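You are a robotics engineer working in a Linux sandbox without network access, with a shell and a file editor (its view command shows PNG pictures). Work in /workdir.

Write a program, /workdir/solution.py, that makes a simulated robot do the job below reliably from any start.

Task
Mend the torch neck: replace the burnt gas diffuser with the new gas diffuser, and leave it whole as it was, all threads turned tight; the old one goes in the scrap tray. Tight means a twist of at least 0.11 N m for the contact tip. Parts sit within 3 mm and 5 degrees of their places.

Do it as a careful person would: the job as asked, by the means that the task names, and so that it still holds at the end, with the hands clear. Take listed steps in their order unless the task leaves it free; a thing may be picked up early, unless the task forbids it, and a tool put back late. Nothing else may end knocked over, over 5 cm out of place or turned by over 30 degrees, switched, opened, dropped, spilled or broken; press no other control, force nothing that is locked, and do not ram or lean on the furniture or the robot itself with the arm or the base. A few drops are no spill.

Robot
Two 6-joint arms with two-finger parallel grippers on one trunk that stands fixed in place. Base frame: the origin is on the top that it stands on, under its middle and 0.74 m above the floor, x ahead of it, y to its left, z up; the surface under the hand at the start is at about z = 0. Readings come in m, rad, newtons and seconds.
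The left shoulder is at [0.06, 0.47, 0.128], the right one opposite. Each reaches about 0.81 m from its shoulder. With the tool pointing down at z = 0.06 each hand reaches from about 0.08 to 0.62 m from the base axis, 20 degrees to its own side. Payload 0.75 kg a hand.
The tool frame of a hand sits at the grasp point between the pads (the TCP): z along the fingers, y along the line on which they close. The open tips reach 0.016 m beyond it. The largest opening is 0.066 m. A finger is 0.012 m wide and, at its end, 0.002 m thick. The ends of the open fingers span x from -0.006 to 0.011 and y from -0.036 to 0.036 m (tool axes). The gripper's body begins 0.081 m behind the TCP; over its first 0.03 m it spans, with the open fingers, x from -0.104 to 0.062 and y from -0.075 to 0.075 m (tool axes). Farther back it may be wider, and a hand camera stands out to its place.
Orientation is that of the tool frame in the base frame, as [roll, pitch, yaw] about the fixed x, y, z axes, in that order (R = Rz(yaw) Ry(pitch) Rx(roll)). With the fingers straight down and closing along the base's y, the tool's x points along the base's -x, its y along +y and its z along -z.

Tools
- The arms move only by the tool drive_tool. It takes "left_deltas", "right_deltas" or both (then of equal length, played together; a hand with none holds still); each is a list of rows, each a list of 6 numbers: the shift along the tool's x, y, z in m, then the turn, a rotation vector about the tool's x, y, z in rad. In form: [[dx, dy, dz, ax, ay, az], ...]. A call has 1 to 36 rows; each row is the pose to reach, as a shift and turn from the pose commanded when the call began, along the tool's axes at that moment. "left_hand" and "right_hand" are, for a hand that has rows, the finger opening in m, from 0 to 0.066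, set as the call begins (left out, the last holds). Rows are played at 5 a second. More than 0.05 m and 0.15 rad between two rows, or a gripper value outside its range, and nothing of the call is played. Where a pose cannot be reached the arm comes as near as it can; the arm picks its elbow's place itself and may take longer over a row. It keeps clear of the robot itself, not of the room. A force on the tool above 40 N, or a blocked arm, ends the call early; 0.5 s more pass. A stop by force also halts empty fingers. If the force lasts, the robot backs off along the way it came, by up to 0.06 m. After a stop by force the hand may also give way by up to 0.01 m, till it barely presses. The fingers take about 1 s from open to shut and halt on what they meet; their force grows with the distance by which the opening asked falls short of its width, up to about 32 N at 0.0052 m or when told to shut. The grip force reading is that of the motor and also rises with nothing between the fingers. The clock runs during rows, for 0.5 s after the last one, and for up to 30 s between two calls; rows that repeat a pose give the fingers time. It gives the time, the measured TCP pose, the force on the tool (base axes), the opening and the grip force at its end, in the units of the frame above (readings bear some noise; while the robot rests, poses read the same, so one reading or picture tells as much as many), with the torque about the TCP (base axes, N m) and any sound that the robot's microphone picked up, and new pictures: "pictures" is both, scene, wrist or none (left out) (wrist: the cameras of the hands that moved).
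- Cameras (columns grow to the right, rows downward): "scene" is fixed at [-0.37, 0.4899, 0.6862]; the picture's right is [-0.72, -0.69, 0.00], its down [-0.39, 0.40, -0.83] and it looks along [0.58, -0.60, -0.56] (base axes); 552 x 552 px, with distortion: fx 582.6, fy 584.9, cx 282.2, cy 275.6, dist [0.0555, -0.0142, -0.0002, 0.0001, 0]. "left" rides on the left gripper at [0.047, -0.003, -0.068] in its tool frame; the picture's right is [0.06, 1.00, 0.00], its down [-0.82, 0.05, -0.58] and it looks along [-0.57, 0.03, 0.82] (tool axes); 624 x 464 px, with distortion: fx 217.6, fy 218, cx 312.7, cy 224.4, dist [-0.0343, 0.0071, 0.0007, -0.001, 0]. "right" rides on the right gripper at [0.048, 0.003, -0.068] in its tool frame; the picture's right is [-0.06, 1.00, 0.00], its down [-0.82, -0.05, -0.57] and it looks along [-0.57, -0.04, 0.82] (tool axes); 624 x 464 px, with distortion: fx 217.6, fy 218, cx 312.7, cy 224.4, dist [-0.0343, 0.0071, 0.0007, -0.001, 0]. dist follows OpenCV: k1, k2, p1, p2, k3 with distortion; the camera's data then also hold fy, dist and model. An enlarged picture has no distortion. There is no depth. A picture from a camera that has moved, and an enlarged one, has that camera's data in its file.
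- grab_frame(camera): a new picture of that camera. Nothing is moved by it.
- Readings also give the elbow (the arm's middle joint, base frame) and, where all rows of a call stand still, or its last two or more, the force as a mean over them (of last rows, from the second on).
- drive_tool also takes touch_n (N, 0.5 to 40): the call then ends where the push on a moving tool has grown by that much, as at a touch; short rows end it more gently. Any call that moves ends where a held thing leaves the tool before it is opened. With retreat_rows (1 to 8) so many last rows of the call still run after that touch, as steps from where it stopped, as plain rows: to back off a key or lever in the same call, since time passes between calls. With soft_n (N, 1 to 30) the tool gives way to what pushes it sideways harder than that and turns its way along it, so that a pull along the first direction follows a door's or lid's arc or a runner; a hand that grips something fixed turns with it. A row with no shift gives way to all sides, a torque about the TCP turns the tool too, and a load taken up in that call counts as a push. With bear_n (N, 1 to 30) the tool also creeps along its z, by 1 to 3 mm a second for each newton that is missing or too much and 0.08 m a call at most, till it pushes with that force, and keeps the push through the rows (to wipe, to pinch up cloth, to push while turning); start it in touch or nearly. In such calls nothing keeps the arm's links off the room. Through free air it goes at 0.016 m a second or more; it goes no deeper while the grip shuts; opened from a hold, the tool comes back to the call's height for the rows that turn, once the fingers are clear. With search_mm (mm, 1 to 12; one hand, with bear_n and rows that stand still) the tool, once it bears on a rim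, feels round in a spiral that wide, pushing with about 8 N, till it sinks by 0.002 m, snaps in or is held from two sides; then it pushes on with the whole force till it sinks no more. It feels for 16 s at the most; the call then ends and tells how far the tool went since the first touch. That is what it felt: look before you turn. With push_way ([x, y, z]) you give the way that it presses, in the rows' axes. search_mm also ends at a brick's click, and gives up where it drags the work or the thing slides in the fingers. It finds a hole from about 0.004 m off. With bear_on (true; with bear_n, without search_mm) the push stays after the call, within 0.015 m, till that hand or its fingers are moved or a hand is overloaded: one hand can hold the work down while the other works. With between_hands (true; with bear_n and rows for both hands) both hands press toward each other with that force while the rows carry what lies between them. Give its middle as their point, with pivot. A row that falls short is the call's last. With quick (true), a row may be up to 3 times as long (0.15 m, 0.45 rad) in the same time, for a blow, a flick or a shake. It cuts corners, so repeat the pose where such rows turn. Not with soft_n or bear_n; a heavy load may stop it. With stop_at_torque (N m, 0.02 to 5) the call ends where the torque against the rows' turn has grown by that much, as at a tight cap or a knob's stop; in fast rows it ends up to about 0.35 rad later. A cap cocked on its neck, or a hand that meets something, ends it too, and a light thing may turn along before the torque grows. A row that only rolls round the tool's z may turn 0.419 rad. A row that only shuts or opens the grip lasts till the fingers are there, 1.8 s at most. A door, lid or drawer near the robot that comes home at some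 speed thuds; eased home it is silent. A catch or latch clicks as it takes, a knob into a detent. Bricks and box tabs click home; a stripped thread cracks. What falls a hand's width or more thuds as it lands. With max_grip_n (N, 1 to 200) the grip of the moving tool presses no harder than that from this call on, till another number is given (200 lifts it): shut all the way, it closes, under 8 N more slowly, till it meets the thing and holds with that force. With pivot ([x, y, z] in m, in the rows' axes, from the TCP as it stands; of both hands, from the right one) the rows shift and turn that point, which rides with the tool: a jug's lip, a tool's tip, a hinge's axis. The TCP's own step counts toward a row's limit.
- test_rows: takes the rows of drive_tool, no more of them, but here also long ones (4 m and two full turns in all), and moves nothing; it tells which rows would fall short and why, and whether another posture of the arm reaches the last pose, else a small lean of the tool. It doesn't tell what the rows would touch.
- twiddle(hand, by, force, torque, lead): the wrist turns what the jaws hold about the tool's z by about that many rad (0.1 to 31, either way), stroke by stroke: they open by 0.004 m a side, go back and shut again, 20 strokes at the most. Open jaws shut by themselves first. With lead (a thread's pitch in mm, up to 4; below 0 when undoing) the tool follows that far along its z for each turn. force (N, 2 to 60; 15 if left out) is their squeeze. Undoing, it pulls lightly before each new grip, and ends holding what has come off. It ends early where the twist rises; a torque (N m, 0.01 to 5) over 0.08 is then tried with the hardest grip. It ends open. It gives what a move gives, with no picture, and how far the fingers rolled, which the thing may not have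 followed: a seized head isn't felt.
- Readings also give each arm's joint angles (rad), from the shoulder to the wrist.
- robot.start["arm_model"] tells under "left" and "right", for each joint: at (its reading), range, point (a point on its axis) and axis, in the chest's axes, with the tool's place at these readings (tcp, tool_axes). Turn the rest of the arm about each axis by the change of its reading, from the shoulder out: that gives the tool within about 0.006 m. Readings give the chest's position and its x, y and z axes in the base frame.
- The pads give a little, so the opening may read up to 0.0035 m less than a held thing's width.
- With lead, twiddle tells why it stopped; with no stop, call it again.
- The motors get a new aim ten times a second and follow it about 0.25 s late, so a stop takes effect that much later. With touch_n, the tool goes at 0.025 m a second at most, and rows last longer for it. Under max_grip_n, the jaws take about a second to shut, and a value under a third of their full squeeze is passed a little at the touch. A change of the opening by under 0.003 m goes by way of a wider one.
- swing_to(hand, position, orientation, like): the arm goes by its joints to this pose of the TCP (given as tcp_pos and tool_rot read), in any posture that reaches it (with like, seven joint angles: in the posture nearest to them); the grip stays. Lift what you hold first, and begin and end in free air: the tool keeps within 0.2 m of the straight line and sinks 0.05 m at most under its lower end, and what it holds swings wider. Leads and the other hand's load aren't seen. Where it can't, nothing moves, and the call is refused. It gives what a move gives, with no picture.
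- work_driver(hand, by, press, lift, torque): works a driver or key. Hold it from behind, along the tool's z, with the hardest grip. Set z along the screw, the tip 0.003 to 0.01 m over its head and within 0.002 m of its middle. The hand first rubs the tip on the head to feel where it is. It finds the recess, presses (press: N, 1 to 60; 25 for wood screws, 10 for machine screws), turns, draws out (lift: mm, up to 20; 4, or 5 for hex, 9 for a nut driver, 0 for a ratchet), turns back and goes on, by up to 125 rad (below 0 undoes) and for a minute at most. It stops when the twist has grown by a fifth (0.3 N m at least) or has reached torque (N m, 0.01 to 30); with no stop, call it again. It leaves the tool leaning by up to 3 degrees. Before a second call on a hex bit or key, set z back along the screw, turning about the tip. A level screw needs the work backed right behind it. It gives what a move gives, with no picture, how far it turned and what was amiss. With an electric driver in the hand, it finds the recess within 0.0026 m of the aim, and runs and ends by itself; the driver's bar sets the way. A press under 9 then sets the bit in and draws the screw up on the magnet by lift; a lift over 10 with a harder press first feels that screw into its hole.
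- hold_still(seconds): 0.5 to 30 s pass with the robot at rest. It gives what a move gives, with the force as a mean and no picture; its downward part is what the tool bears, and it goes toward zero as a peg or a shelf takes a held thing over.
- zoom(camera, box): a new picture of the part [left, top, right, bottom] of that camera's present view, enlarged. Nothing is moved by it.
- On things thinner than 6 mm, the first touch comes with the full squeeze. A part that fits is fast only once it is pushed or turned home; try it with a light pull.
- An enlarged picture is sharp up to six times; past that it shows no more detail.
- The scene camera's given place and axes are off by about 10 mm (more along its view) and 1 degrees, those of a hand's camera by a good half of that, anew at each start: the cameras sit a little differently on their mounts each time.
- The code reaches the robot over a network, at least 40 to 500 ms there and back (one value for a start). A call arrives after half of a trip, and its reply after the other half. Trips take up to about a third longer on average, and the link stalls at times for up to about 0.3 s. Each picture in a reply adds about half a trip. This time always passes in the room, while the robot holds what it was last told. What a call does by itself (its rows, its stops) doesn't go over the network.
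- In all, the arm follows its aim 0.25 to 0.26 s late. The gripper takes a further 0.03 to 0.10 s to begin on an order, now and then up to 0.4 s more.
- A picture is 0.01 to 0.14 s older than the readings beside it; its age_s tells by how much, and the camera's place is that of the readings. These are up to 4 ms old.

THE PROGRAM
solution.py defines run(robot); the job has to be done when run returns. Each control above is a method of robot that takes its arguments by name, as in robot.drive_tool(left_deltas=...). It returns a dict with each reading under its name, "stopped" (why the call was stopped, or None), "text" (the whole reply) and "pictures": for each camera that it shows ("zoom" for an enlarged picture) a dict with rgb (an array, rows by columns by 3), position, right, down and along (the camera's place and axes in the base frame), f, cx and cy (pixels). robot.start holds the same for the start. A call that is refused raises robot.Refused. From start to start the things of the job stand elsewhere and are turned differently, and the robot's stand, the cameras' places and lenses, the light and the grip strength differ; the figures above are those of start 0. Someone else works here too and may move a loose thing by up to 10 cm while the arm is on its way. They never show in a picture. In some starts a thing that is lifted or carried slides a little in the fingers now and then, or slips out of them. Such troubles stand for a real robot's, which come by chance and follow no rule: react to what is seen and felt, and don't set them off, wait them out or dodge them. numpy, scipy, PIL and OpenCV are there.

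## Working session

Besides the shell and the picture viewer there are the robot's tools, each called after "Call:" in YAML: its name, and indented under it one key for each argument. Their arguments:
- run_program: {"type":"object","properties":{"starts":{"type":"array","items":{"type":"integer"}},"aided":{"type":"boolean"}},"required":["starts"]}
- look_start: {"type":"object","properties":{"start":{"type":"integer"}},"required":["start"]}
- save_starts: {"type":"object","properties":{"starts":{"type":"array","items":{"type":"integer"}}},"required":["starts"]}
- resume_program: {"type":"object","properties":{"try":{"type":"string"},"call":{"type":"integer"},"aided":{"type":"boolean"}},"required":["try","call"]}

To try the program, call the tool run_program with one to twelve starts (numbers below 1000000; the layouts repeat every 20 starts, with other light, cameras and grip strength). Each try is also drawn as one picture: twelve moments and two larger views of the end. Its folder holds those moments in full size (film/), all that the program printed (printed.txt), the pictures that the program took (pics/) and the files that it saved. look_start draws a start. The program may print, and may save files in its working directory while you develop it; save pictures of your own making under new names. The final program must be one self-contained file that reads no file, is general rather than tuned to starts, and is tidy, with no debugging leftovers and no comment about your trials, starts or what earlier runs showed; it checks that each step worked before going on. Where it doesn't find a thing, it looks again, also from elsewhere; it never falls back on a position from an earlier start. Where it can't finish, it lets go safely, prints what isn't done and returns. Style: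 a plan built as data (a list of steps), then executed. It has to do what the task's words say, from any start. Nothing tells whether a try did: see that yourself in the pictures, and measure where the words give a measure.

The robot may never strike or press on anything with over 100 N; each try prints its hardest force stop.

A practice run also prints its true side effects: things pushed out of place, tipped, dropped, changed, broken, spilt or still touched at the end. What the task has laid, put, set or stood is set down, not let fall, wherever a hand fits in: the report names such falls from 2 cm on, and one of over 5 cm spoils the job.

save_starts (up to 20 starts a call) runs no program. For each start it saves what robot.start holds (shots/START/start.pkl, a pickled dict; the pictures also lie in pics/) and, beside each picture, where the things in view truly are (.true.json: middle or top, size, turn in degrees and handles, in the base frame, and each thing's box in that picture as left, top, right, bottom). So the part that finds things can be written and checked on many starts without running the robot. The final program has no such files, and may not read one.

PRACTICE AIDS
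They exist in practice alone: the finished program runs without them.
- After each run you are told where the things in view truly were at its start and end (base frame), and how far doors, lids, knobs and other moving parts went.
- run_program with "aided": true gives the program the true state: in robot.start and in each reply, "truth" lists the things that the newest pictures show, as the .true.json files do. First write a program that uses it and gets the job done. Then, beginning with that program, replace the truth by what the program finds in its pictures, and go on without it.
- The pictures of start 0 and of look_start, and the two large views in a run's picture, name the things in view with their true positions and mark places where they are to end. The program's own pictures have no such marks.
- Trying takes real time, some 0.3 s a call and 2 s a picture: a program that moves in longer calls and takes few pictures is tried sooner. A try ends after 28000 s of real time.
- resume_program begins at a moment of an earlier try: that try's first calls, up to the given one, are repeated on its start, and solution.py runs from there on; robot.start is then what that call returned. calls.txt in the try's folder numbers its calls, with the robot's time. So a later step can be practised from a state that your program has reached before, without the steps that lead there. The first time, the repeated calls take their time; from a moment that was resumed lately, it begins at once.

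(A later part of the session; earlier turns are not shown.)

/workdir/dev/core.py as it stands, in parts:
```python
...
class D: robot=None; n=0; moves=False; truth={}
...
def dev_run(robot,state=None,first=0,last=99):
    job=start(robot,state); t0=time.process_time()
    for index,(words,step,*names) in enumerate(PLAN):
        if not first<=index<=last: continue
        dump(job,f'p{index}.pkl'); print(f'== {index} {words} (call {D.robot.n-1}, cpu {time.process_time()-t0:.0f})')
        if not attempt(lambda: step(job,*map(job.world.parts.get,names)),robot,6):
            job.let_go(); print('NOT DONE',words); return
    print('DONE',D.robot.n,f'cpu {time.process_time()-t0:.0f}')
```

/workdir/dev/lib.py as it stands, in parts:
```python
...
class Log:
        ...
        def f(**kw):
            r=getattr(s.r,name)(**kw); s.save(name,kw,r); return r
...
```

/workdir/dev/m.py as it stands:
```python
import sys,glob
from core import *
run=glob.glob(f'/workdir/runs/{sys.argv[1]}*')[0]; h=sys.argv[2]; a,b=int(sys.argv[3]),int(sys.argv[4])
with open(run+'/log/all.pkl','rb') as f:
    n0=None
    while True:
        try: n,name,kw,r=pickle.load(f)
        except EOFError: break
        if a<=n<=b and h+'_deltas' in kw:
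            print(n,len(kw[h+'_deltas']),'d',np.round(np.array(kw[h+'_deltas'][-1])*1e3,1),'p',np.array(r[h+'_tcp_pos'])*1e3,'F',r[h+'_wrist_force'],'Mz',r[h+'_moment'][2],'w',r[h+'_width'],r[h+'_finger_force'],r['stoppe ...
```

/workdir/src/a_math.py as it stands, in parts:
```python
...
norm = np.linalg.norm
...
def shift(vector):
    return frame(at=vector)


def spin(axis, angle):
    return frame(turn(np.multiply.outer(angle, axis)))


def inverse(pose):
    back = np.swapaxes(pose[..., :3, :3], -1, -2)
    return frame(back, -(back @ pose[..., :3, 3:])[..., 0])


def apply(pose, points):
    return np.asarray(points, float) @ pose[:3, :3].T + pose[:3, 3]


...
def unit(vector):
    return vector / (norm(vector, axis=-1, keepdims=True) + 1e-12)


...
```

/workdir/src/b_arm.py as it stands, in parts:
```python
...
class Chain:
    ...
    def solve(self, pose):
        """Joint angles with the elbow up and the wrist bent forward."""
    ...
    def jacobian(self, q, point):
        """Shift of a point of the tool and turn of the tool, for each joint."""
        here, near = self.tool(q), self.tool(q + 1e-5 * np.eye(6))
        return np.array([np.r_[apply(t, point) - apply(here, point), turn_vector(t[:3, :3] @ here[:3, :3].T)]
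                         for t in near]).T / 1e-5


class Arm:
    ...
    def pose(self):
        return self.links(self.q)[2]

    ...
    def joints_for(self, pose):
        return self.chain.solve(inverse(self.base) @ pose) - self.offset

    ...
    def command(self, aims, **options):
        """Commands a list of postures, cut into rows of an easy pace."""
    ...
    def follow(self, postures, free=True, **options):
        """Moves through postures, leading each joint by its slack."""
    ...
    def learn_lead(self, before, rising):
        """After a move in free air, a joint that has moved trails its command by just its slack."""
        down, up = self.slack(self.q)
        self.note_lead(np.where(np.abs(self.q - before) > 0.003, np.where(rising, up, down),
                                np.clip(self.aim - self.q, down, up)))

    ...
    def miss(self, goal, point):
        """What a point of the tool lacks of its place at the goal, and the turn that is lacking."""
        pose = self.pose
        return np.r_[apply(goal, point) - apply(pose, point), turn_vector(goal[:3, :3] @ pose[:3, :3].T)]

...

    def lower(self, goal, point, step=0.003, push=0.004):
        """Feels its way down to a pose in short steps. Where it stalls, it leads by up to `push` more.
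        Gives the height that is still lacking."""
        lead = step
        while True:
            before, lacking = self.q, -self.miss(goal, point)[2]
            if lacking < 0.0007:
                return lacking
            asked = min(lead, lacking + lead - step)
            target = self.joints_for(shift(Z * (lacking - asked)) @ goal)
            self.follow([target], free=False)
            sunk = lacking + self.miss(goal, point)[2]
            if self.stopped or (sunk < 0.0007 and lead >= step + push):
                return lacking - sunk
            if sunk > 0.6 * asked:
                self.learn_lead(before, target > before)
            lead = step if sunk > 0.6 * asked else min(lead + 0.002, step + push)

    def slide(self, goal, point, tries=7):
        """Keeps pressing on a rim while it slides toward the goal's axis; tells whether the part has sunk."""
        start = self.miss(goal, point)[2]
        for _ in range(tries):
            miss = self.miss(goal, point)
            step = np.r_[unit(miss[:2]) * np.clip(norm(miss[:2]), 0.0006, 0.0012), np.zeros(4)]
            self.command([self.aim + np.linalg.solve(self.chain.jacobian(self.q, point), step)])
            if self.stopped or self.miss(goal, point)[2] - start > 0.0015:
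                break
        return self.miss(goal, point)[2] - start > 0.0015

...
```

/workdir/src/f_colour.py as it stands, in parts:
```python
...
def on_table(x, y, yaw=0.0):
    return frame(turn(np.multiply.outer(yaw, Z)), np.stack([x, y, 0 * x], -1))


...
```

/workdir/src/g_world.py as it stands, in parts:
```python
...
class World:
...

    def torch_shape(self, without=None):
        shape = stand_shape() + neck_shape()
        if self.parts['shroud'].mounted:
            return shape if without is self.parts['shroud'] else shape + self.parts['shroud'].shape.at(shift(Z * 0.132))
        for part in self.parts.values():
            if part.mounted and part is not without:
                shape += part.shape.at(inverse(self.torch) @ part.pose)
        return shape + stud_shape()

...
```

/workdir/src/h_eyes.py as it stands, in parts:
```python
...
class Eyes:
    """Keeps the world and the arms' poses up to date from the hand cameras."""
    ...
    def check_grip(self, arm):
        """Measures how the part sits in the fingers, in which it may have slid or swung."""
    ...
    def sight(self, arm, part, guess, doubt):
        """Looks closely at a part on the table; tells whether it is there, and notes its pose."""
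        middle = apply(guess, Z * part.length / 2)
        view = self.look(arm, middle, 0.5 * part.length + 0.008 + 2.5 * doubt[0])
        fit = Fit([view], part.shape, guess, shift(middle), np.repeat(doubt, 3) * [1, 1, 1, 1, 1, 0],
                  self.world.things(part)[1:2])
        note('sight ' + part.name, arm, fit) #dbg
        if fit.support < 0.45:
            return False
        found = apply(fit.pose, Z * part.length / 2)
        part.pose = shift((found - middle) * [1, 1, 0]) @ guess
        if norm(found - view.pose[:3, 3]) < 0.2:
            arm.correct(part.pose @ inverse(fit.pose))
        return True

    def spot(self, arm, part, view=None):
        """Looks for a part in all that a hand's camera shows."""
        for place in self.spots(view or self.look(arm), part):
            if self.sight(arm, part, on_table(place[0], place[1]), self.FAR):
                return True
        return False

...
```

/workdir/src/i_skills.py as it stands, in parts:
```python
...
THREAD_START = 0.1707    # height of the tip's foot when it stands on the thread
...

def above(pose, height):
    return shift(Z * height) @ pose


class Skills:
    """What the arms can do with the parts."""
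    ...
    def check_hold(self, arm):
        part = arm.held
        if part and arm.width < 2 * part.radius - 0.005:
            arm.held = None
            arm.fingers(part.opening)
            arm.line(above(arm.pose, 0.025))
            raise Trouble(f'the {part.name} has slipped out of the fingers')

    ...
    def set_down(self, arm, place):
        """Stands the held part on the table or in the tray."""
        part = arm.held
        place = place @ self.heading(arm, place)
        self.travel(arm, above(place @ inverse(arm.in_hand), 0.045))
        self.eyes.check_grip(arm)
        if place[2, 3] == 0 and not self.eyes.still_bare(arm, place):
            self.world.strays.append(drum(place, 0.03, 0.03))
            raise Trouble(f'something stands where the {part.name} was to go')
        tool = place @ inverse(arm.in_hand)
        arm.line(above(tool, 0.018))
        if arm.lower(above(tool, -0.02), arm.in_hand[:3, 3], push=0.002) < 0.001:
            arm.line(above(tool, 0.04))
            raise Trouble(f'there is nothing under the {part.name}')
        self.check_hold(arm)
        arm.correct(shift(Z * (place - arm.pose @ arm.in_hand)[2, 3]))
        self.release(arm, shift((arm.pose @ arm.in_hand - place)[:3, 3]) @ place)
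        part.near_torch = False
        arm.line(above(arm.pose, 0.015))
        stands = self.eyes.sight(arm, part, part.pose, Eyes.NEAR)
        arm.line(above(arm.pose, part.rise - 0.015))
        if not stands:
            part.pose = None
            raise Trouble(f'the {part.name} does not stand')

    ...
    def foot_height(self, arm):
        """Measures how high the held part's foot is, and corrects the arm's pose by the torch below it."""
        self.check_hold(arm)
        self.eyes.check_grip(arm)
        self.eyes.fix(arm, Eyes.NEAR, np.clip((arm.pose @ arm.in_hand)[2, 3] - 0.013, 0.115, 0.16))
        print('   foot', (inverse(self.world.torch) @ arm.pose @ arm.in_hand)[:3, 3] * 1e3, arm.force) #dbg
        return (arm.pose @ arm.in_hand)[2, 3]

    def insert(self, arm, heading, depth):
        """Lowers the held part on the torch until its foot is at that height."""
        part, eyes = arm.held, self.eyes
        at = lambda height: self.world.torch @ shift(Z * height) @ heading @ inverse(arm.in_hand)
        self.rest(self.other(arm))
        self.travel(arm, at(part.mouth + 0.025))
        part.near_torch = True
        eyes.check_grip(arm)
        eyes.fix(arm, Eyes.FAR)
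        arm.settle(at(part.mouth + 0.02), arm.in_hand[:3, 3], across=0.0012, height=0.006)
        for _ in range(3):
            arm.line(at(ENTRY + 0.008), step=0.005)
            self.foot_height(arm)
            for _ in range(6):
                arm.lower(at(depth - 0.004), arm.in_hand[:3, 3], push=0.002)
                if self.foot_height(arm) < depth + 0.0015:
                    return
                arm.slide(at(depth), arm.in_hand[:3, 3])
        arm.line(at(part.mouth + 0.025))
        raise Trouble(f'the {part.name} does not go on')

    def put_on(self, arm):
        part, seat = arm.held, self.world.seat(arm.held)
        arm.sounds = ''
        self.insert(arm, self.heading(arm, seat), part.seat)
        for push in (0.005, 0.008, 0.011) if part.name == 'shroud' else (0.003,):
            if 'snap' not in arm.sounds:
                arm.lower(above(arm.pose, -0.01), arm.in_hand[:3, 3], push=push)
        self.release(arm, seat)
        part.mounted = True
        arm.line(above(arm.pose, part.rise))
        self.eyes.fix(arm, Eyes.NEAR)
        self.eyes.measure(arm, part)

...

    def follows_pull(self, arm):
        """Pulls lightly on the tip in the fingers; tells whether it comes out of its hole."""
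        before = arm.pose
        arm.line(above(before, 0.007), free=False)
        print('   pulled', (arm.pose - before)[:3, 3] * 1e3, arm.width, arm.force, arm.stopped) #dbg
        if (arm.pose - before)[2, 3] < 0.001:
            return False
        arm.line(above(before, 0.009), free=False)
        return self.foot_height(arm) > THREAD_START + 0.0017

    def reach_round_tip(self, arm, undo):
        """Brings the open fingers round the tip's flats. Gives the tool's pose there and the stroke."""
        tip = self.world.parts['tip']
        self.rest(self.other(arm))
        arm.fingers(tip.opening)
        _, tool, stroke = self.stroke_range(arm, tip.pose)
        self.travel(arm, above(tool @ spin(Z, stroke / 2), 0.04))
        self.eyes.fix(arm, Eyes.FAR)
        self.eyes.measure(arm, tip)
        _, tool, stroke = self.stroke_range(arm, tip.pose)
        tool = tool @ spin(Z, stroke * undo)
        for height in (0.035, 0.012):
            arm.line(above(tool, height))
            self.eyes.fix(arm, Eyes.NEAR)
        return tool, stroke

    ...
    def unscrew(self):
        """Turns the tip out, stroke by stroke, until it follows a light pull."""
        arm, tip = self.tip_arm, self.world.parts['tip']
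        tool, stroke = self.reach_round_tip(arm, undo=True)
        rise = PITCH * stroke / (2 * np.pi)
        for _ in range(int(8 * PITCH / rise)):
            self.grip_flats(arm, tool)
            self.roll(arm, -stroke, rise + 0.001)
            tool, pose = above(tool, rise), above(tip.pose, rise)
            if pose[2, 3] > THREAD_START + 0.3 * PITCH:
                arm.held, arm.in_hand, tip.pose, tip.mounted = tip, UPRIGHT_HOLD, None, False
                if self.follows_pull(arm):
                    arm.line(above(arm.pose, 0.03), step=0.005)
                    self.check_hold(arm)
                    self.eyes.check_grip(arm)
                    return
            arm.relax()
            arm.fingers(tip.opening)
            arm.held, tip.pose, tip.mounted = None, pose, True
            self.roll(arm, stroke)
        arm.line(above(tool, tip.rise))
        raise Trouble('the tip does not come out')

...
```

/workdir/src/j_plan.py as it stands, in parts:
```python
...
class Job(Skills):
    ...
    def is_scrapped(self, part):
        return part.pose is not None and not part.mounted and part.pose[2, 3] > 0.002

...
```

View /workdir/dev/a.png

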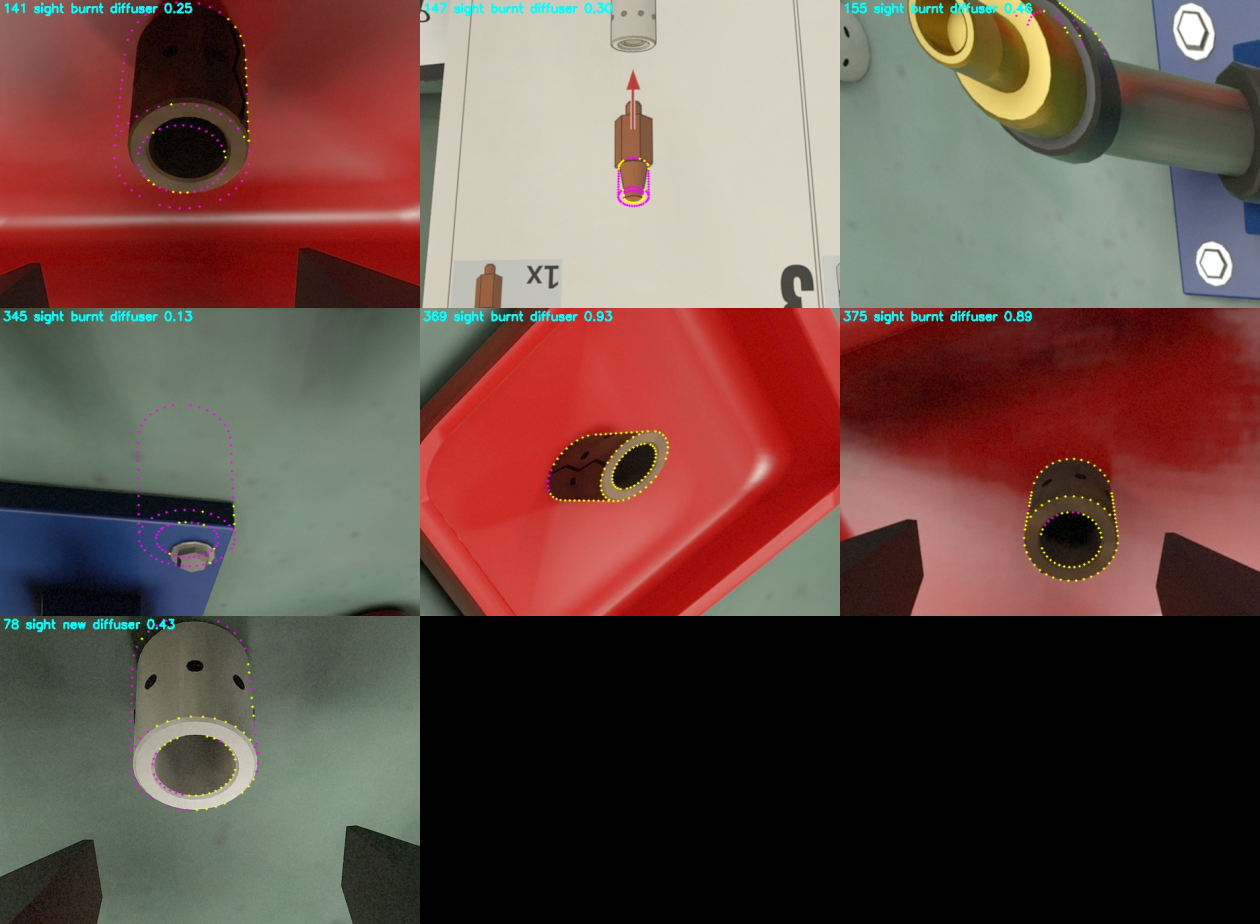

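```bash
cd /workdir/dev; python m.py 042_start5 right 66 80 | cut -c1-160; echo; python m.py 042_start4 right 126 143 | cut -c1-160; grep -h -E "sight" ../runs/042_start*/printed.txt | grep -v -E "sup 0.[0-4]" | cut -c1-100 | head -40
```

```text
67 36 d [-142.3 -226.8  -87.1  161.5   13.8  401.2] p [ 52.9   5.  217.4] F [-1.4, -14.8, -4.9] Mz 0.05 w 0.0187 30.2  
68 25 d [  11.8 -180.4  157.7  156.8  -22.9  324.3] p [173.3 150.6  68.2] F [-6.1, -22.8, -0.6] Mz 0.11 w 0.0187 29.5  
71 4 d [ 9.3 -0.9 23.2 -1.3 -5.1  2.5] p [177.  155.9  47.6] F [0.2, 4.2, 5.2] Mz 0.09 w 0.0187 30.1  
72 2 d [-13.5   1.4 -21.2  16.2 -40.3 -19.6] p [176.7 154.5  40.5] F [6.8, 27.2, -2.1] Mz 0.09 w 0.0187 30.3  
73 3 d [ 15.8   3.8  25.8 -19.5  35.1   5.2] p [175.6 155.1  40.2] F [0.5, 1.8, 3.8] Mz 0.07 w 0.0187 29.6  
74 2 d [ 1.1 -0.2  2.1  1.3  0.9  2.6] p [175.6 155.4  39.7] F [1.8, 6.2, 5.2] Mz 0.15 w 0.0187 30.4  
75 2 d [-11.2  -2.5 -17.4  10.3 -28.6  -6.3] p [175.4 155.5  39.7] F [-2.2, -7.0, -3.6] Mz -0.05 w 0.0187 30.1  
76 1 d [0. 0. 0. 0. 0. 0.] p [175.  155.7  40.3] F [0.4, 4.1, -1.8] Mz -0.03 w 0.0376 0.0  
77 3 d [-15.6  -0.7 -27.    7.8 -23.4  -1.5] p [174.1 155.1  57.7] F [0.6, 0.6, -8.3] Mz -0.14 w 0.0376 0.0  
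79 5 d [-13.    0.2 -27.1   0.7   0.1   1. ] p [173.9 155.   87.8] F [0.3, 0.6, -8.4] Mz -0.07 w 0.0376 0.1  
80 36 d [ 192.3  -15.4 -382.   192.4  206.4  641.6] p [ 264.6 -182.6  352.8] F [8.5, 10.9, 11.8] Mz 0.09 w 0.0376 0.0  

126 1 d [0. 0. 0. 0. 0. 0.] p [185.7  44.5 181.3] F [-0.4, 0.3, 8.2] Mz -0.04 w 0.0184 32.7  
127 10 d [-26.9  -2.7 -62.7   0.5 -47.8  12.9] p [186.7  42.1 224.6] F [0.7, 2.1, -6.7] Mz 0.0 w 0.0184 33.0  
129 26 d [ -54.2  138.5  113.  -138.2   24.7 -287.9] p [ 81.  172.3 167.9] F [-0.1, 5.4, 4.0] Mz 0.01 w 0.0184 33.4  
131 21 d [  35.9   12.3   58.9 -348.8   -7.3 -752.8] p [ 68.2 166.8  98.3] F [0.5, 6.7, 4.4] Mz 0.08 w 0.0184 33.0  
133 12 d [ 9.6  1.2 15.  -5.4 -1.3  3.4] p [ 74.6 164.4  85.8] F [0.9, 4.0, 5.0] Mz 0.08 w 0.0184 33.0  
135 5 d [ 9.8  1.6 28.6 -6.9  3.2 -3.5] p [ 70.6 166.6  51.4] F [-3.7, -27.4, -2.0] Mz -0.13 w 0.0184 33.5  
136 3 d [ -9.7  -4.8 -22.8  45.  -27.3 -15.3] p [ 70.9 166.9  50.6] F [3.1, 32.2, -0.5] Mz 0.08 w 0.0184 33.2  
137 2 d [ 12.    2.9  23.5 -27.4  17.2  10.6] p [ 70.2 168.4  50.6] F [-1.9, -16.2, 0.4] Mz -0.06 w 0.0184 33.1  
138 2 d [-11.   -2.9 -13.9  29.6 -21.9 -11.6] p [ 69.7 170.9  52.1] F [2.2, 16.1, 0.5] Mz 0.11 w 0.0184 33.0  
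139 1 d [0. 0. 0. 0. 0. 0.] p [ 69.4 171.   52.2] F [2.2, 6.4, -0.7] Mz 0.13 w 0.0384 0.1  
140 3 d [-15.2  -5.3 -28.2  31.3 -16.8  -7.2] p [ 70.1 173.2  72. ] F [2.1, 14.5, -4.5] Mz -0.03 w 0.0384 0.1  
142 4 d [  0.8   2.5  -1.7 -34.9  23.8  16.6] p [ 70.  172.1  99.8] F [-3.5, -23.7, -2.8] Mz -0.07 w 0.0384 0.0  
143 36 d [  96.8   48.2 -273.3  190.9  187.5 1210.7] p [194.7  -3.7 283.9] F [6.9, 20.6, 9.1] Mz 0.01 w 0.0384 0.1  
  [17] sight new diffuser l sup 0.83/97 x -2.5 5.0 -1.5 0.5 0.4 -0.0
  [54] sight shroud l sup 0.88/138 x 0.8 -0.8 -0.4 0.1 -0.2 0.0
  [151] sight burnt diffuser l sup 0.89/102 x -0.3 -0.2 0.2 -0.7 0.6 0.0
  [157] sight new diffuser l sup 0.96/98 x -1.3 -5.7 -0.2 -0.0 -0.4 0.0
  [160] sight new diffuser l sup 0.93/103 x 0.4 -0.9 0.1 0.0 0.0 -0.0
  [296] sight shroud l sup 0.95/129 x 3.0 3.1 2.6 -0.4 -0.5 -0.0
  [300] sight shroud l sup 0.85/136 x -0.3 -2.3 -0.0 0.4 -0.1 0.0
  [17] sight new diffuser l sup 0.83/105 x -3.7 6.7 -2.2 0.0 0.5 0.0
  [50] sight shroud l sup 0.84/155 x -0.5 0.1 0.4 -1.5 -1.0 0.0
  [151] sight burnt diffuser l sup 0.81/98 x 0.7 -0.6 0.5 -0.0 0.1 -0.0
  [158] sight new diffuser l sup 0.88/100 x -0.2 3.7 -9.1 0.7 0.0 -0.0
  [161] sight new diffuser l sup 0.84/100 x 0.3 0.4 -0.3 0.0 0.1 0.0
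  [293] sight shroud l sup 0.93/181 x 5.8 3.4 4.0 -0.9 -0.4 0.0
  [296] sight shroud l sup 0.86/186 x 0.6 2.7 -1.1 0.4 -0.1 0.0
  [17] sight new diffuser l sup 0.91/104 x -3.6 5.5 -2.6 -0.2 0.4 -0.0
  [45] sight shroud l sup 0.93/116 x -1.6 -0.1 -0.7 0.3 -0.2 0.0
  [161] sight new diffuser r sup 0.96/104 x -5.0 0.4 -8.0 -0.1 0.6 -0.0
  [164] sight new diffuser r sup 0.94/102 x -1.5 -0.4 -0.7 -0.0 0.2 -0.0
  [295] sight shroud l sup 0.93/102 x -6.7 0.4 2.7 -0.1 -0.1 -0.0
  [298] sight shroud l sup 0.93/135 x 2.1 -1.3 0.1 0.5 0.1 -0.0
  [369] sight burnt diffuser r sup 0.93/104 x 1.6 -15.2 8.3 0.2 0.3 -0.0
  [375] sight burnt diffuser l sup 0.89/101 x 9.3 -7.2 2.5 0.1 -0.7 0.0
  [379] sight burnt diffuser l sup 0.86/103 x 0.3 -1.0 0.3 0.1 -0.0 -0.0
  [403] sight burnt diffuser l sup 0.88/99 x -0.5 -0.9 0.6 -0.1 -0.0 -0.0
  [17] sight new diffuser l sup 0.88/100 x 2.2 20.0 6.1 -1.0 -0.2 0.0
  [52] sight shroud l sup 0.87/118 x -0.4 0.5 -0.2 -0.2 -0.5 0.0
  [58] sight new diffuser r sup 0.85/105 x 1.2 -10.0 4.7 -1.5 0.4 0.0
  [61] sight new diffuser r sup 0.83/103 x 0.8 -0.9 -0.4 -0.1 -0.3 -0.0
  [85] sight new diffuser l sup 0.94/66 x 2.9 0.2 1.6 1.4 1.0 0.0
  [181] sight burnt diffuser l sup 0.89/100 x -0.2 -0.2 0.2 0.2 0.0 -0.0
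  [189] sight new diffuser l sup 0.95/100 x 5.5 -0.1 -1.1 -0.2 -0.0 0.0
  [192] sight new diffuser l sup 0.87/99 x -0.6 0.1 0.3 0.0 0.0 0.0
  [334] sight shroud l sup 0.93/127 x 2.0 2.5 -9.2 -0.8 -0.2 -0.0
  [338] sight shroud l sup 0.87/168 x -0.6 -1.5 0.9 0.4 -0.2 0.0
```

```bash
cd /workdir; python - <<'EOF'
p='/workdir/src/b_arm.py'; s=open(p).read()
a=s.index("    def lower(self"); b=s.index("    def slide(self")
s=s[:a]+'''    def nudge(self, point, step):
        """Shifts the command, with whatever lead it has, by a small step."""
        self.command([self.aim + np.linalg.solve(self.chain.jacobian(self.q, point), np.r_[step, np.zeros(3)])])

    def press(self, point, force):
        """Presses down ever harder, until it sinks or reads that force; tells whether it has sunk."""
        start = self.pose
        for _ in range(int(force)):
            if self.force[2] > force or self.stopped or self.miss(start, point)[2] > 0.001:
                break
            self.nudge(point, -0.002 * Z)
        return self.miss(start, point)[2] > 0.001

    def lower(self, goal, point, push=3.5):
        """Feels its way down to a pose in short steps, until it is there or something bears it with a
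        push (N) beyond the joints' friction. Gives the height that is still lacking."""
        friction = 6.0
        while (lacking := -self.miss(goal, point)[2]) > 0.0007 and not self.stopped:
            before, step = self.q, min(0.003, lacking + 0.0005)
            target = self.joints_for(above(goal, lacking - step))
            self.follow([target], free=False)
            sunk = lacking + self.miss(goal, point)[2]
            if sunk > 0.7 * step:
                friction = np.clip(self.force[2], friction, 9)
                self.learn_lead(before, target > before)
            elif sunk < 0.3 * step and not self.press(point, friction + push):
                break
        return -self.miss(goal, point)[2]

'''+s[b:]
s=s.replace('''            step = np.r_[unit(miss[:2]) * np.clip(norm(miss[:2]), 0.0006, 0.0012), np.zeros(4)]
            self.command([self.aim + np.linalg.solve(self.chain.jacobian(self.q, point), step)])
''','''            self.nudge(point, np.r_[unit(miss[:2]) * np.clip(norm(miss[:2]), 0.0006, 0.0012), 0])
''')
s=s.replace("while (lacking := -self.miss(goal, point)[2]) > 0.0007 and not self.stopped:","self.stopped = None\n        while (lacking := -self.miss(goal, point)[2]) > 0.0007 and not self.stopped:")
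s=s.replace("        friction = 6.0\n        self.stopped = None\n","        friction, self.stopped = 6.0, None\n")
open(p,'w').write(s)

p='/workdir/src/a_math.py'; s=open(p).read()
s=s.replace('''def spin(axis''','''def above(pose, height):
    return shift(Z * height) @ pose


def spin(axis''')
open(p,'w').write(s)

p='/workdir/src/i_skills.py'; s=open(p).read()
s=s.replace('''def above(pose, height):
    return shift(Z * height) @ pose


''','')
s=s.replace("if part and arm.width < 2 * part.radius - 0.005:","if part and arm.width < 0.005:")
s=s.replace("arm.in_hand[:3, 3], push=0.002) < 0.001:","arm.in_hand[:3, 3]) < 0.001:")
s=s.replace("arm.lower(at(depth - 0.004), arm.in_hand[:3, 3], push=0.002)","arm.lower(at(depth - 0.004), arm.in_hand[:3, 3])")
s=s.replace('''        for push in (0.005, 0.008, 0.011) if part.name == 'shroud' else (0.003,):
            if 'snap' not in arm.sounds:
                arm.lower(above(arm.pose, -0.01), arm.in_hand[:3, 3], push=push)
''','''        for push in (8, 14, 20) if part.name == 'shroud' else ():
            if 'snap' not in arm.sounds:
                arm.lower(above(arm.pose, -0.01), arm.in_hand[:3, 3], push)
''')
s=s.replace('''        stands = self.eyes.sight(arm, part, part.pose, Eyes.NEAR)
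''','''        stands = any(self.eyes.sight(arm, part, part.pose, doubt) for doubt in (Eyes.NEAR, Eyes.FAR))
''')
a=s.index("    def follows_pull"); b=s.index("    def reach_round_tip")
s=s[:a]+'''    def comes_out(self, arm):
        """Pulls lightly on the tip in the fingers and lifts it clear if it follows; tells whether it has."""
        before = arm.pose
        arm.line(above(before, 0.007), free=False)
        print('   pulled', (arm.pose - before)[:3, 3] * 1e3, arm.width, arm.force, arm.stopped) #dbg
        if (arm.pose - before)[2, 3] < 0.001:
            return False
        arm.line(above(before, 0.012), free=False)
        if self.foot_height(arm) < THREAD_START + 0.004:
            return False
        arm.line(above(before, 0.035), step=0.005)
        self.check_hold(arm)
        return True

'''+s[b:]
s=s.replace('''                if self.follows_pull(arm):
                    arm.line(above(arm.pose, 0.03), step=0.005)
                    self.check_hold(arm)
                    self.eyes.check_grip(arm)
                    return
''','''                if self.comes_out(arm):
                    return
''')
s=s.replace('''        if self.follows_pull(arm):
            arm.line(above(arm.pose, 0.02))
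''','''        if self.comes_out(arm):
''')
open(p,'w').write(s)

p='/workdir/src/h_eyes.py'; s=open(p).read()
s=s.replace('''        if fit.support < 0.45:
            return False
        found =''','''        if fit.support < 0.55 or fit.count < 45:
            return False
        found =''')
s=s.replace("self.sight(arm, part, on_table(place[0], place[1]), self.FAR)","self.sight(arm, part, shift(self.world.ground(place)), self.FAR)")
open(p,'w').write(s)

p='/workdir/src/g_world.py'; s=open(p).read()
s=s.replace('''    def torch_shape(self''','''    def in_tray(self, point):
        return 'tray' in self.places and (np.abs(apply(inverse(self.places['tray']), point)[:2]) < [0.06, 0.045]).all()

    def ground(self, point):
        """The point of the table or of the tray's floor that lies under a point."""
        return np.r_[point[:2], 0.004 * self.in_tray(point)]

    def torch_shape(self''')
open(p,'w').write(s)

p='/workdir/src/j_plan.py'; s=open(p).read()
s=s.replace("return part.pose is not None and not part.mounted and part.pose[2, 3] > 0.002","return part.pose is not None and self.world.in_tray(part.pose[:3, 3])")
open(p,'w').write(s)

p='/workdir/dev/core.py'; s=open(p).read()
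s=s.replace('''    job=start(robot,state); t0=time.process_time()
''','''    real=sys.stdout; f=open('dbg.txt','w')
    class Tee:
        line=''
        def write(s,t):
            f.write(t); f.flush(); s.line+=t
            if s.line.endswith('\\n'):
                if any(k in s.line for k in ('trouble','STOP','DONE','thud','crack')): real.write(f'[{D.robot.n-1}]'+s.line[:130].rstrip()+'\\n')
                s.line=''
        def flush(s): pass
    global print
    import builtins; tee=Tee(); print=lambda *a,**k: builtins.print(*a,file=tee,**k)
    job=start(robot,state); t0=time.process_time()
''')
open(p,'w').write(s)
EOF
sed -n '/def lower/,/def slide/p' src/b_arm.py; cd dev; python -c "import core"
```

```text
    def lower(self, goal, point, push=3.5):
        """Feels its way down to a pose in short steps, until it is there or something bears it with a
        push (N) beyond the joints' friction. Gives the height that is still lacking."""
        friction, self.stopped = 6.0, None
        while (lacking := -self.miss(goal, point)[2]) > 0.0007 and not self.stopped:
            before, step = self.q, min(0.003, lacking + 0.0005)
            target = self.joints_for(above(goal, lacking - step))
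            self.follow([target], free=False)
            sunk = lacking + self.miss(goal, point)[2]
            if sunk > 0.7 * step:
                friction = np.clip(self.force[2], friction, 9)
                self.learn_lead(before, target > before)
            elif sunk < 0.3 * step and not self.press(point, friction + push):
                break
        return -self.miss(goal, point)[2]

    def slide(self, goal, point, tries=7):
```

Call:
run_program:
  starts: [1,6,7,8,9,10,11,12]
  aided: true

```text
start 1: the program ran to its end; ended at 687 s after 361 calls; force stops 0; side effects: none; picture: runs/043_start1/film.png
truly, at the start (base frame, m): gas diffuser middle [0.17, -0.079, 0.012], turned -43.0 degrees; gas shroud middle [0.24, -0.06, 0.171], turned -90.0 degrees; scrap tray top [0.164, 0.15, 0.004], turned -83.0 degrees; clipboard middle [0.52, -0.5, 0.009], turned -86.0 degrees; tip block middle [0.124, -0.232, 0.01], turned -55.0 degrees
truly, at the end (base frame, m): gas diffuser middle [0.24, -0.061, 0.162], turned -90.0 degrees; contact tip middle [0.24, -0.06, 0.187], turned 135.0 degrees; gas shroud middle [0.24, -0.06, 0.171], turned -9.0 degrees; burnt gas diffuser middle [0.16, 0.153, 0.016], turned -9.0 degrees; scrap tray top [0.164, 0.15, 0.004], turned -83.0 degrees; tip block middle [0.124, -0.232, 0.01], turned -55.0 degrees; scrap tray middle [0.164, 0.15, 0.015], turned -83.0 degrees; clipboard middle [0.52, -0.5, 0.009], turned -86.0 degrees
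[361]DONE 362 cpu 23

start 6: the program ran to its end; ended at 671 s after 336 calls; force stops 0; side effects: none; picture: runs/043_start6/film.png
truly, at the start (base frame, m): gas diffuser middle [0.185, -0.097, 0.012], turned -70.0 degrees; gas shroud middle [0.19, -0.01, 0.171], turned -90.0 degrees; scrap tray top [0.089, 0.209, 0.004], turned -59.0 degrees; leaflet middle [0.417, -0.001, 0.133], turned -103.0 degrees; clipboard middle [0.47, -0.45, 0.009], turned -86.0 degrees; tip block middle [0.136, -0.289, 0.01], turned -75.0 degrees; scrap tray middle [0.089, 0.209, 0.015], turned -59.0 degrees
truly, at the end (base frame, m): gas diffuser middle [0.19, -0.011, 0.162], turned -143.0 degrees; contact tip middle [0.19, -0.01, 0.187], turned 138.0 degrees; gas shroud middle [0.19, -0.01, 0.171], turned 43.0 degrees; burnt gas diffuser middle [0.089, 0.212, 0.016], turned -165.0 degrees; scrap tray top [0.09, 0.207, 0.004], turned -59.0 degrees; tip block middle [0.136, -0.289, 0.01], turned -75.0 degrees; scrap tray middle [0.09, 0.207, 0.015], turned -59.0 degrees; clipboard middle [0.47, -0.45, 0.009], turned -86.0 degrees; leaflet middle [0.417, -0.001, 0.133], turned -103.0 degrees
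[336]DONE 337 cpu 24

start 7: the program ran to its end; ended at 802 s after 406 calls; force stops 0; side effects: none; picture: runs/043_start7/film.png
truly, at the start (base frame, m): gas diffuser middle [0.301, 0.107, 0.012], turned -116.0 degrees; gas shroud middle [0.24, 0.04, 0.171], turned -90.0 degrees; scrap tray top [0.148, 0.288, 0.004], turned -101.0 degrees; scrap tray middle [0.148, 0.288, 0.015], turned -101.0 degrees; leaflet middle [0.469, 0.087, 0.133], turned -78.0 degrees; clipboard middle [0.52, -0.4, 0.009], turned -86.0 degrees
truly, at the end (base frame, m): gas shroud middle [0.24, 0.04, 0.171], turned 90.0 degrees; burnt gas diffuser middle [0.157, 0.284, 0.016], turned -84.0 degrees; scrap tray top [0.148, 0.287, 0.004], turned -101.0 degrees; scrap tray middle [0.148, 0.287, 0.015], turned -101.0 degrees; tip block middle [0.222, -0.108, 0.01], turned -81.0 degrees; clipboard middle [0.52, -0.4, 0.009], turned -86.0 degrees; leaflet middle [0.469, 0.087, 0.133], turned -78.0 degrees
[406]DONE 407 cpu 28

start 8: the program ran to its end; ended at 436 s after 210 calls; force stops 0; side effects: none; picture: runs/043_start8/film.png
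truly, at the start (base frame, m): gas diffuser middle [0.12, -0.065, 0.012], turned -33.0 degrees; gas shroud middle [0.14, -0.01, 0.171], turned -90.0 degrees; scrap tray top [0.08, 0.194, 0.004], turned -86.0 degrees; leaflet middle [0.379, 0.101, 0.133], turned -90.0 degrees; clipboard middle [0.42, -0.45, 0.009], turned -86.0 degrees; scrap tray middle [0.08, 0.194, 0.015], turned -86.0 degrees
truly, at the end (base frame, m): gas diffuser middle [0.12, -0.065, 0.012], turned -33.0 degrees; contact tip middle [0.277, -0.263, 0.021], turned -15.0 degrees; gas shroud middle [0.171, -0.174, 0.039], turned -153.0 degrees; burnt gas diffuser middle [0.069, 0.195, 0.016], turned 169.0 degrees; scrap tray top [0.081, 0.193, 0.004], turned -85.0 degrees; clipboard middle [0.42, -0.45, 0.009], turned -86.0 degrees; tip block middle [0.085, -0.172, 0.01], turned -53.0 degrees
[175]  trouble: row 1 steps farther than a row can; nothing moved
[176]  trouble: row 1 steps farther than a row can; nothing moved
[178]  trouble: row 1 steps farther than a row can; nothing moved
[179]  trouble: row 1 steps farther than a row can; nothing moved
[180]  trouble: row 1 steps farther than a row can; nothing moved
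[181]  trouble: row 1 steps farther than a row can; nothing moved
[182]  trouble: row 1 steps farther than a row can; nothing moved
[183]  trouble: row 1 steps farther than a row can; nothing moved
[202]NOT DONE put the new diffuser on

start 9: the program ran to its end; ended at 708 s after 367 calls; force stops 0; side effects: none; picture: runs/043_start9/film.png
truly, at the start (base frame, m): gas diffuser middle [0.199, -0.113, 0.012], turned 75.0 degrees; contact tip middle [0.34, -0.06, 0.187], turned -90.0 degrees; gas shroud middle [0.34, -0.06, 0.171], turned -90.0 degrees; scrap tray top [0.294, 0.186, 0.004], turned -73.0 degrees; tip block middle [0.177, -0.24, 0.01], turned -97.0 degrees; leaflet middle [0.552, 0.006, 0.133], turned -73.0 degrees; scrap tray middle [0.294, 0.186, 0.015], turned -73.0 degrees
truly, at the end (base frame, m): gas diffuser middle [0.341, -0.06, 0.162], turned 90.0 degrees; contact tip middle [0.34, -0.06, 0.187], turned 123.0 degrees; gas shroud middle [0.34, -0.06, 0.171], turned -100.0 degrees; burnt gas diffuser middle [0.291, 0.188, 0.016], turned -13.0 degrees; scrap tray top [0.294, 0.186, 0.004], turned -73.0 degrees; tip block middle [0.177, -0.24, 0.01], turned -97.0 degrees; scrap tray middle [0.294, 0.186, 0.015], turned -73.0 degrees; clipboard middle [0.62, -0.5, 0.009], turned -86.0 degrees
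[367]DONE 368 cpu 21

start 10: the program ran to its end; ended at 732 s after 369 calls; force stops 0; side effects: none; picture: runs/043_start10/film.png
truly, at the start (base frame, m): gas diffuser middle [0.151, -0.056, 0.012], turned 128.0 degrees; contact tip middle [0.24, -0.06, 0.187], turned -90.0 degrees; gas shroud middle [0.24, -0.06, 0.171], turned -90.0 degrees; scrap tray top [0.233, 0.162, 0.004], turned -70.0 degrees; leaflet middle [0.519, -0.108, 0.133], turned -86.0 degrees; tip block middle [0.071, -0.303, 0.01], turned -116.0 degrees
truly, at the end (base frame, m): gas diffuser middle [0.24, -0.061, 0.162], turned 97.0 degrees; contact tip middle [0.24, -0.06, 0.187], turned 139.0 degrees; gas shroud middle [0.24, -0.06, 0.171], turned -121.0 degrees; burnt gas diffuser middle [0.226, 0.159, 0.016], turned 5.0 degrees; scrap tray top [0.233, 0.162, 0.004], turned -70.0 degrees; tip block middle [0.071, -0.303, 0.01], turned -116.0 degrees; scrap tray middle [0.233, 0.162, 0.015], turned -70.0 degrees; clipboard middle [0.52, -0.5, 0.009], turned -86.0 degrees; leaflet middle [0.519, -0.108, 0.133], turned -86.0 degrees
[369]DONE 370 cpu 22

start 11: the program ran to its end; ended at 664 s after 350 calls; force stops 0; side effects: none; picture: runs/043_start11/film.png
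truly, at the start (base frame, m): gas diffuser middle [0.234, -0.116, 0.012], turned 88.0 degrees; contact tip middle [0.24, -0.06, 0.187], turned -90.0 degrees; gas shroud middle [0.24, -0.06, 0.171], turned -90.0 degrees; scrap tray top [0.154, 0.193, 0.004], turned -86.0 degrees; leaflet middle [0.455, 0.042, 0.133], turned -73.0 degrees; tip block middle [0.181, -0.297, 0.01], turned -72.0 degrees
truly, at the end (base frame, m): gas diffuser middle [0.24, -0.061, 0.162], turned 16.0 degrees; contact tip middle [0.24, -0.06, 0.187], turned 138.0 degrees; gas shroud middle [0.24, -0.06, 0.171], turned -150.0 degrees; burnt gas diffuser middle [0.151, 0.199, 0.016], turned -26.0 degrees; scrap tray top [0.154, 0.193, 0.004], turned -86.0 degrees; tip block middle [0.181, -0.297, 0.01], turned -72.0 degrees; scrap tray middle [0.154, 0.193, 0.015], turned -86.0 degrees; clipboard middle [0.52, -0.5, 0.009], turned -86.0 degrees; leaflet middle [0.455, 0.042, 0.133], turned -73.0 degrees
[350]DONE 351 cpu 28

start 12: the program ran to its end; ended at 681 s after 347 calls; force stops 1, the hardest at 40 N; side effects: none; picture: runs/043_start12/film.png
truly, at the start (base frame, m): gas diffuser middle [0.308, 0.083, 0.012], turned -104.0 degrees; contact tip middle [0.24, -0.06, 0.187], turned -90.0 degrees; gas shroud middle [0.24, -0.06, 0.171], turned -90.0 degrees; scrap tray top [0.112, 0.162, 0.004], turned -112.0 degrees; scrap tray middle [0.112, 0.162, 0.015], turned -112.0 degrees; clipboard middle [0.52, -0.5, 0.009], turned -86.0 degrees; leaflet middle [0.562, 0.042, 0.133], turned -86.0 degrees
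truly, at the end (base frame, m): gas diffuser middle [0.24, -0.061, 0.162], turned -106.0 degrees; contact tip middle [0.24, -0.06, 0.187], turned 131.0 degrees; gas shroud middle [0.24, -0.06, 0.171], turned -135.0 degrees; burnt gas diffuser middle [0.109, 0.165, 0.016], turned -38.0 degrees; scrap tray top [0.112, 0.162, 0.004], turned -112.0 degrees; tip block middle [0.095, -0.18, 0.01], turned -82.0 degrees; scrap tray middle [0.112, 0.162, 0.015], turned -112.0 degrees; clipboard middle [0.52, -0.5, 0.009], turned -86.0 degrees
[163]  trouble: the new diffuser is not where it was
[226]   STOP right stopped in row 2 (right hand): the force on the tool passed its limit at 40 N (the reading
[347]DONE 348 cpu 23
```

```bash
cd /workdir; sed -n '/== 5/,$p' runs/043_start8/dbg.txt | cut -c1-130 | head -30; cd dev; python m.py 043_start8 left 160 180 | cut -c1-170; echo; sed -n '/== 5/,/== 7/p' ../runs/043_start12/dbg.txt | cut -c1-130 | head -42
```

```text
== 5 put the new diffuser on (call 169, cpu 10)
  trouble: row 1 steps farther than a row can; nothing moved
  trouble: row 1 steps farther than a row can; nothing moved
  trouble: row 1 steps farther than a row can; nothing moved
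  trouble: row 1 steps farther than a row can; nothing moved
  trouble: row 1 steps farther than a row can; nothing moved
  trouble: row 1 steps farther than a row can; nothing moved
  trouble: row 1 steps farther than a row can; nothing moved
  trouble: row 1 steps farther than a row can; nothing moved
  [185] grip r sup 0.84/98 x 1.6 0.8 -1.1 -1.3 -0.0 0.2
   foreign 0 74
  [200] sight tip r sup 0.88/116 x 0.8 -0.9 0.2 -0.0 -0.2 -0.0
NOT DONE put the new diffuser on
160 2 d [ 0.3 -5.5  5.7 15.8 -4.  -1. ] p [ 65.3 192.8  40.6] F [1.9, -1.3, 5.0] Mz -0.13 w 0.0183 33.0  
161 2 d [ 1.  -0.   2.8 -3.9  1.5  3.9] p [ 65.1 193.4  37. ] F [2.4, -1.6, 5.4] Mz -0.13 w 0.0183 33.2  
162 2 d [ 1.2  0.6  2.8  0.6 -0.1 -5.4] p [ 64.5 193.4  33.7] F [1.0, -0.3, 4.3] Mz -0.14 w 0.0183 32.8  
163 2 d [ 1.7  0.7  2.7 -4.6  0.1 -3.2] p [ 64.  192.4  31.1] F [-1.0, -0.9, 5.7] Mz -0.15 w 0.0183 32.7  
164 2 d [ 2.3 -0.2  2.5 -1.6  3.1  0.7] p [ 64.8 191.1  30.8] F [-1.2, 0.2, 15.5] Mz -0.13 w 0.0183 32.8  
165 2 d [ -3.2   5.6  -9.2 -27.8  -5.    6.1] p [ 65.  190.8  31. ] F [-3.3, 2.7, -3.9] Mz 0.08 w 0.0183 32.9  
166 1 d [0. 0. 0. 0. 0. 0.] p [ 66.  189.8  30.9] F [-1.5, 0.4, -3.7] Mz -0.02 w 0.0386 0.0  
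167 3 d [ -4.7   4.5 -19.4 -23.7   3.4   8.4] p [ 67.4 189.   47. ] F [-2.4, -1.1, -8.2] Mz 0.08 w 0.0386 0.2  
169 5 d [ -8.3   0.8 -29.    0.   -1.2   1. ] p [ 66.8 190.   77.5] F [-0.1, -0.5, -8.7] Mz 0.1 w 0.0386 0.0  
170 36 d [  152.9  -194.9  -111.7  -363.3   161.4 -2566.5] p [224.1 399.7 136.1] F [8.5, -4.9, 1.1] Mz -0.04 w 0.0386 0.0  
171 3 d [   7.3   12.3   -0.7  -18.6    7.9 -153. ] p [222.5 413.8 136.3] F [7.6, -4.2, 1.5] Mz 0.02 w 0.0386 0.0  
172 1 d [0. 0. 0. 0. 0. 0.] p [222.3 413.9 136.2] F [7.4, -4.2, -0.4] Mz 0.0 w 0.0386 0.1  
173 36 d [ -27.   -22.4 -226.1  -67.1   20.7  760.2] p [235.8 389.2 363. ] F [-4.7, 2.8, -10.2] Mz 0.05 w 0.0386 0.1  
174 36 d [-253.4 -104.4    1.1 -120.     5.7 1067.3] p [269.3 118.3 348. ] F [-7.1, 14.5, -14.5] Mz 0.0 w 0.0386 0.1  
175 36 d [-263.7  -38.8  123.5 -130.2   15.6  709.6] p [121.9 -48.7 259.9] F [0.6, 2.4, 1.1] Mz 0.0 w 0.0386 0.1  
176 36 d [ 250.6 -147.8  -37.1  292.4  171.7 -942.9] p [123.7 -32.1 260.3] F [-0.9, -1.6, -1.8] Mz -0.14 w 0.0386 0.1  
177 36 d [  48.5 -120.1  -75.9  286.3  239.2  365.4] p [ 74.4  17.7 262.3] F [-1.3, -22.9, 7.7] Mz -0.05 w 0.0386 0.0  
178 36 d [  224.5  -132.5    65.1   117.1   -38.9 -1145.6] p [303.9 158.1 279.2] F [7.4, -15.5, 8.5] Mz 0.07 w 0.0386 0.0  
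179 36 d [171.6 -65.9   8.8  73.1 275.  137.7] p [308.8 340.9 311.6] F [4.2, -7.6, 6.2] Mz 0.15 w 0.0386 0.1  
180 36 d [ 158.1  -44.5   84.6   69.7  216.8 -277.5] p [357.4 522.4 321.2] F [0.8, -2.9, 4.7] Mz 0.23 w 0.0386 0.1  

== 5 put the new diffuser on (call 153, cpu 11)
  [159] sight new diffuser l sup 0.00/98 x 0.0 0.0 0.0 0.0 0.0 0.0
  [161] sight new diffuser l sup 0.00/0 x 0.0 0.0 0.0 0.0 0.0 0.0
  [162] sight new diffuser l sup 0.84/60 x -16.5 5.0 -1.6 -0.0 -0.4 0.0
  trouble: the new diffuser is not where it was
  [169] sight new diffuser l sup 0.94/102 x 4.2 1.4 -0.4 -0.0 -0.1 0.0
  [172] sight new diffuser l sup 0.90/102 x -0.3 1.2 -0.3 0.0 -0.0 -0.0
  [178] grip l sup 0.89/92 x 0.3 1.2 0.5 -0.1 -0.0 -0.0
  [180] grip l sup 0.78/92 x 0.2 -0.1 -0.4 0.1 0.1 -0.0
  [182] fix l sup 0.82/336 x -0.8 1.4 2.5 0.2 0.3 -0.4
  [187] grip l sup 0.79/91 x -0.1 0.3 -0.0 -0.0 0.0 0.0
  [188] fix l sup 0.77/122 x 0.4 0.3 -0.6 -0.1 -0.0 0.0
   foot [  1.03   -0.08  182.981] [ 0.3 -1.7  5.4]
  [204] grip l sup 0.85/92 x 0.2 -0.2 0.1 -0.1 0.0 -0.0
  [205] fix l sup 0.89/83 x 0.5 -0.1 -0.7 0.0 -0.2 -0.0
   foot [ -0.042  -0.606 150.282] [ 2.9 -8.9 11. ]
  [209] fix l sup 0.72/234 x -1.8 -0.9 0.5 -0.3 0.5 0.2
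  [210] on torch new diffuser l sup 0.82/102 x -0.1 -0.0 0.2 -0.2 0.1 0.0
== 6 screw the contact tip in tight (call 210, cpu 14)
  [215] grip r sup 0.83/91 x 0.2 0.2 -3.5 -0.1 1.5 0.0
  [217] fix r sup 0.63/533 x -0.6 0.5 1.0 0.2 0.2 -0.2
  [220] grip r sup 0.82/90 x -0.0 -0.3 0.1 0.1 0.1 -0.0
  [221] fix r sup 0.61/180 x -0.4 0.5 -1.3 0.5 0.3 0.0
   foot [ -0.047   0.491 180.098] [1.7 5.2 6.3]
   STOP right stopped in row 2 (right hand): the force on the tool passed its limit at 40 N (the reading
  [227] grip r sup 0.82/94 x -0.6 0.3 -0.1 -0.8 2.6 0.2
  [228] fix r sup 0.60/145 x 0.1 -0.1 0.3 0.0 0.0 0.1
   foot [  0.401   1.122 171.673] [-3.2 -5.9 -3.7]
   turn 1.5707963267948966 0.08 None 0.0127
   pulled [-0.096  0.102  0.245] 0.0127 [ -6.1 -13.  -25.6] None
  [237] fix r sup 0.67/678 x -0.6 -1.2 0.1 0.4 0.8 0.1
  [238] on torch tip r sup 0.81/117 x -0.0 -0.2 -0.3 0.0 0.0 -0.6
  [240] fix r sup 0.71/339 x -0.6 -1.2 -0.2 0.1 0.0 -0.1
  [242] fix r sup 0.71/340 x -0.2 -0.3 0.1 -0.0 0.0 -0.1
   turn 4.1887902047863905 0.08 None 0.0127
   turned 4.178576890117565 tip at 0.16959918858074008
   turn 4.1887902047863905 0.08 None 0.0127
   turned 4.179336320007007 tip at 0.1687677360380243
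   turn 4.1887902047863905 0.08 None 0.0127
   turned 4.179846057373995 tip at 0.1679361820862815
   turn 4.1887902047863905 0.08 None 0.0127
   turned 4.184378715561014 tip at 0.16710372639084395
```

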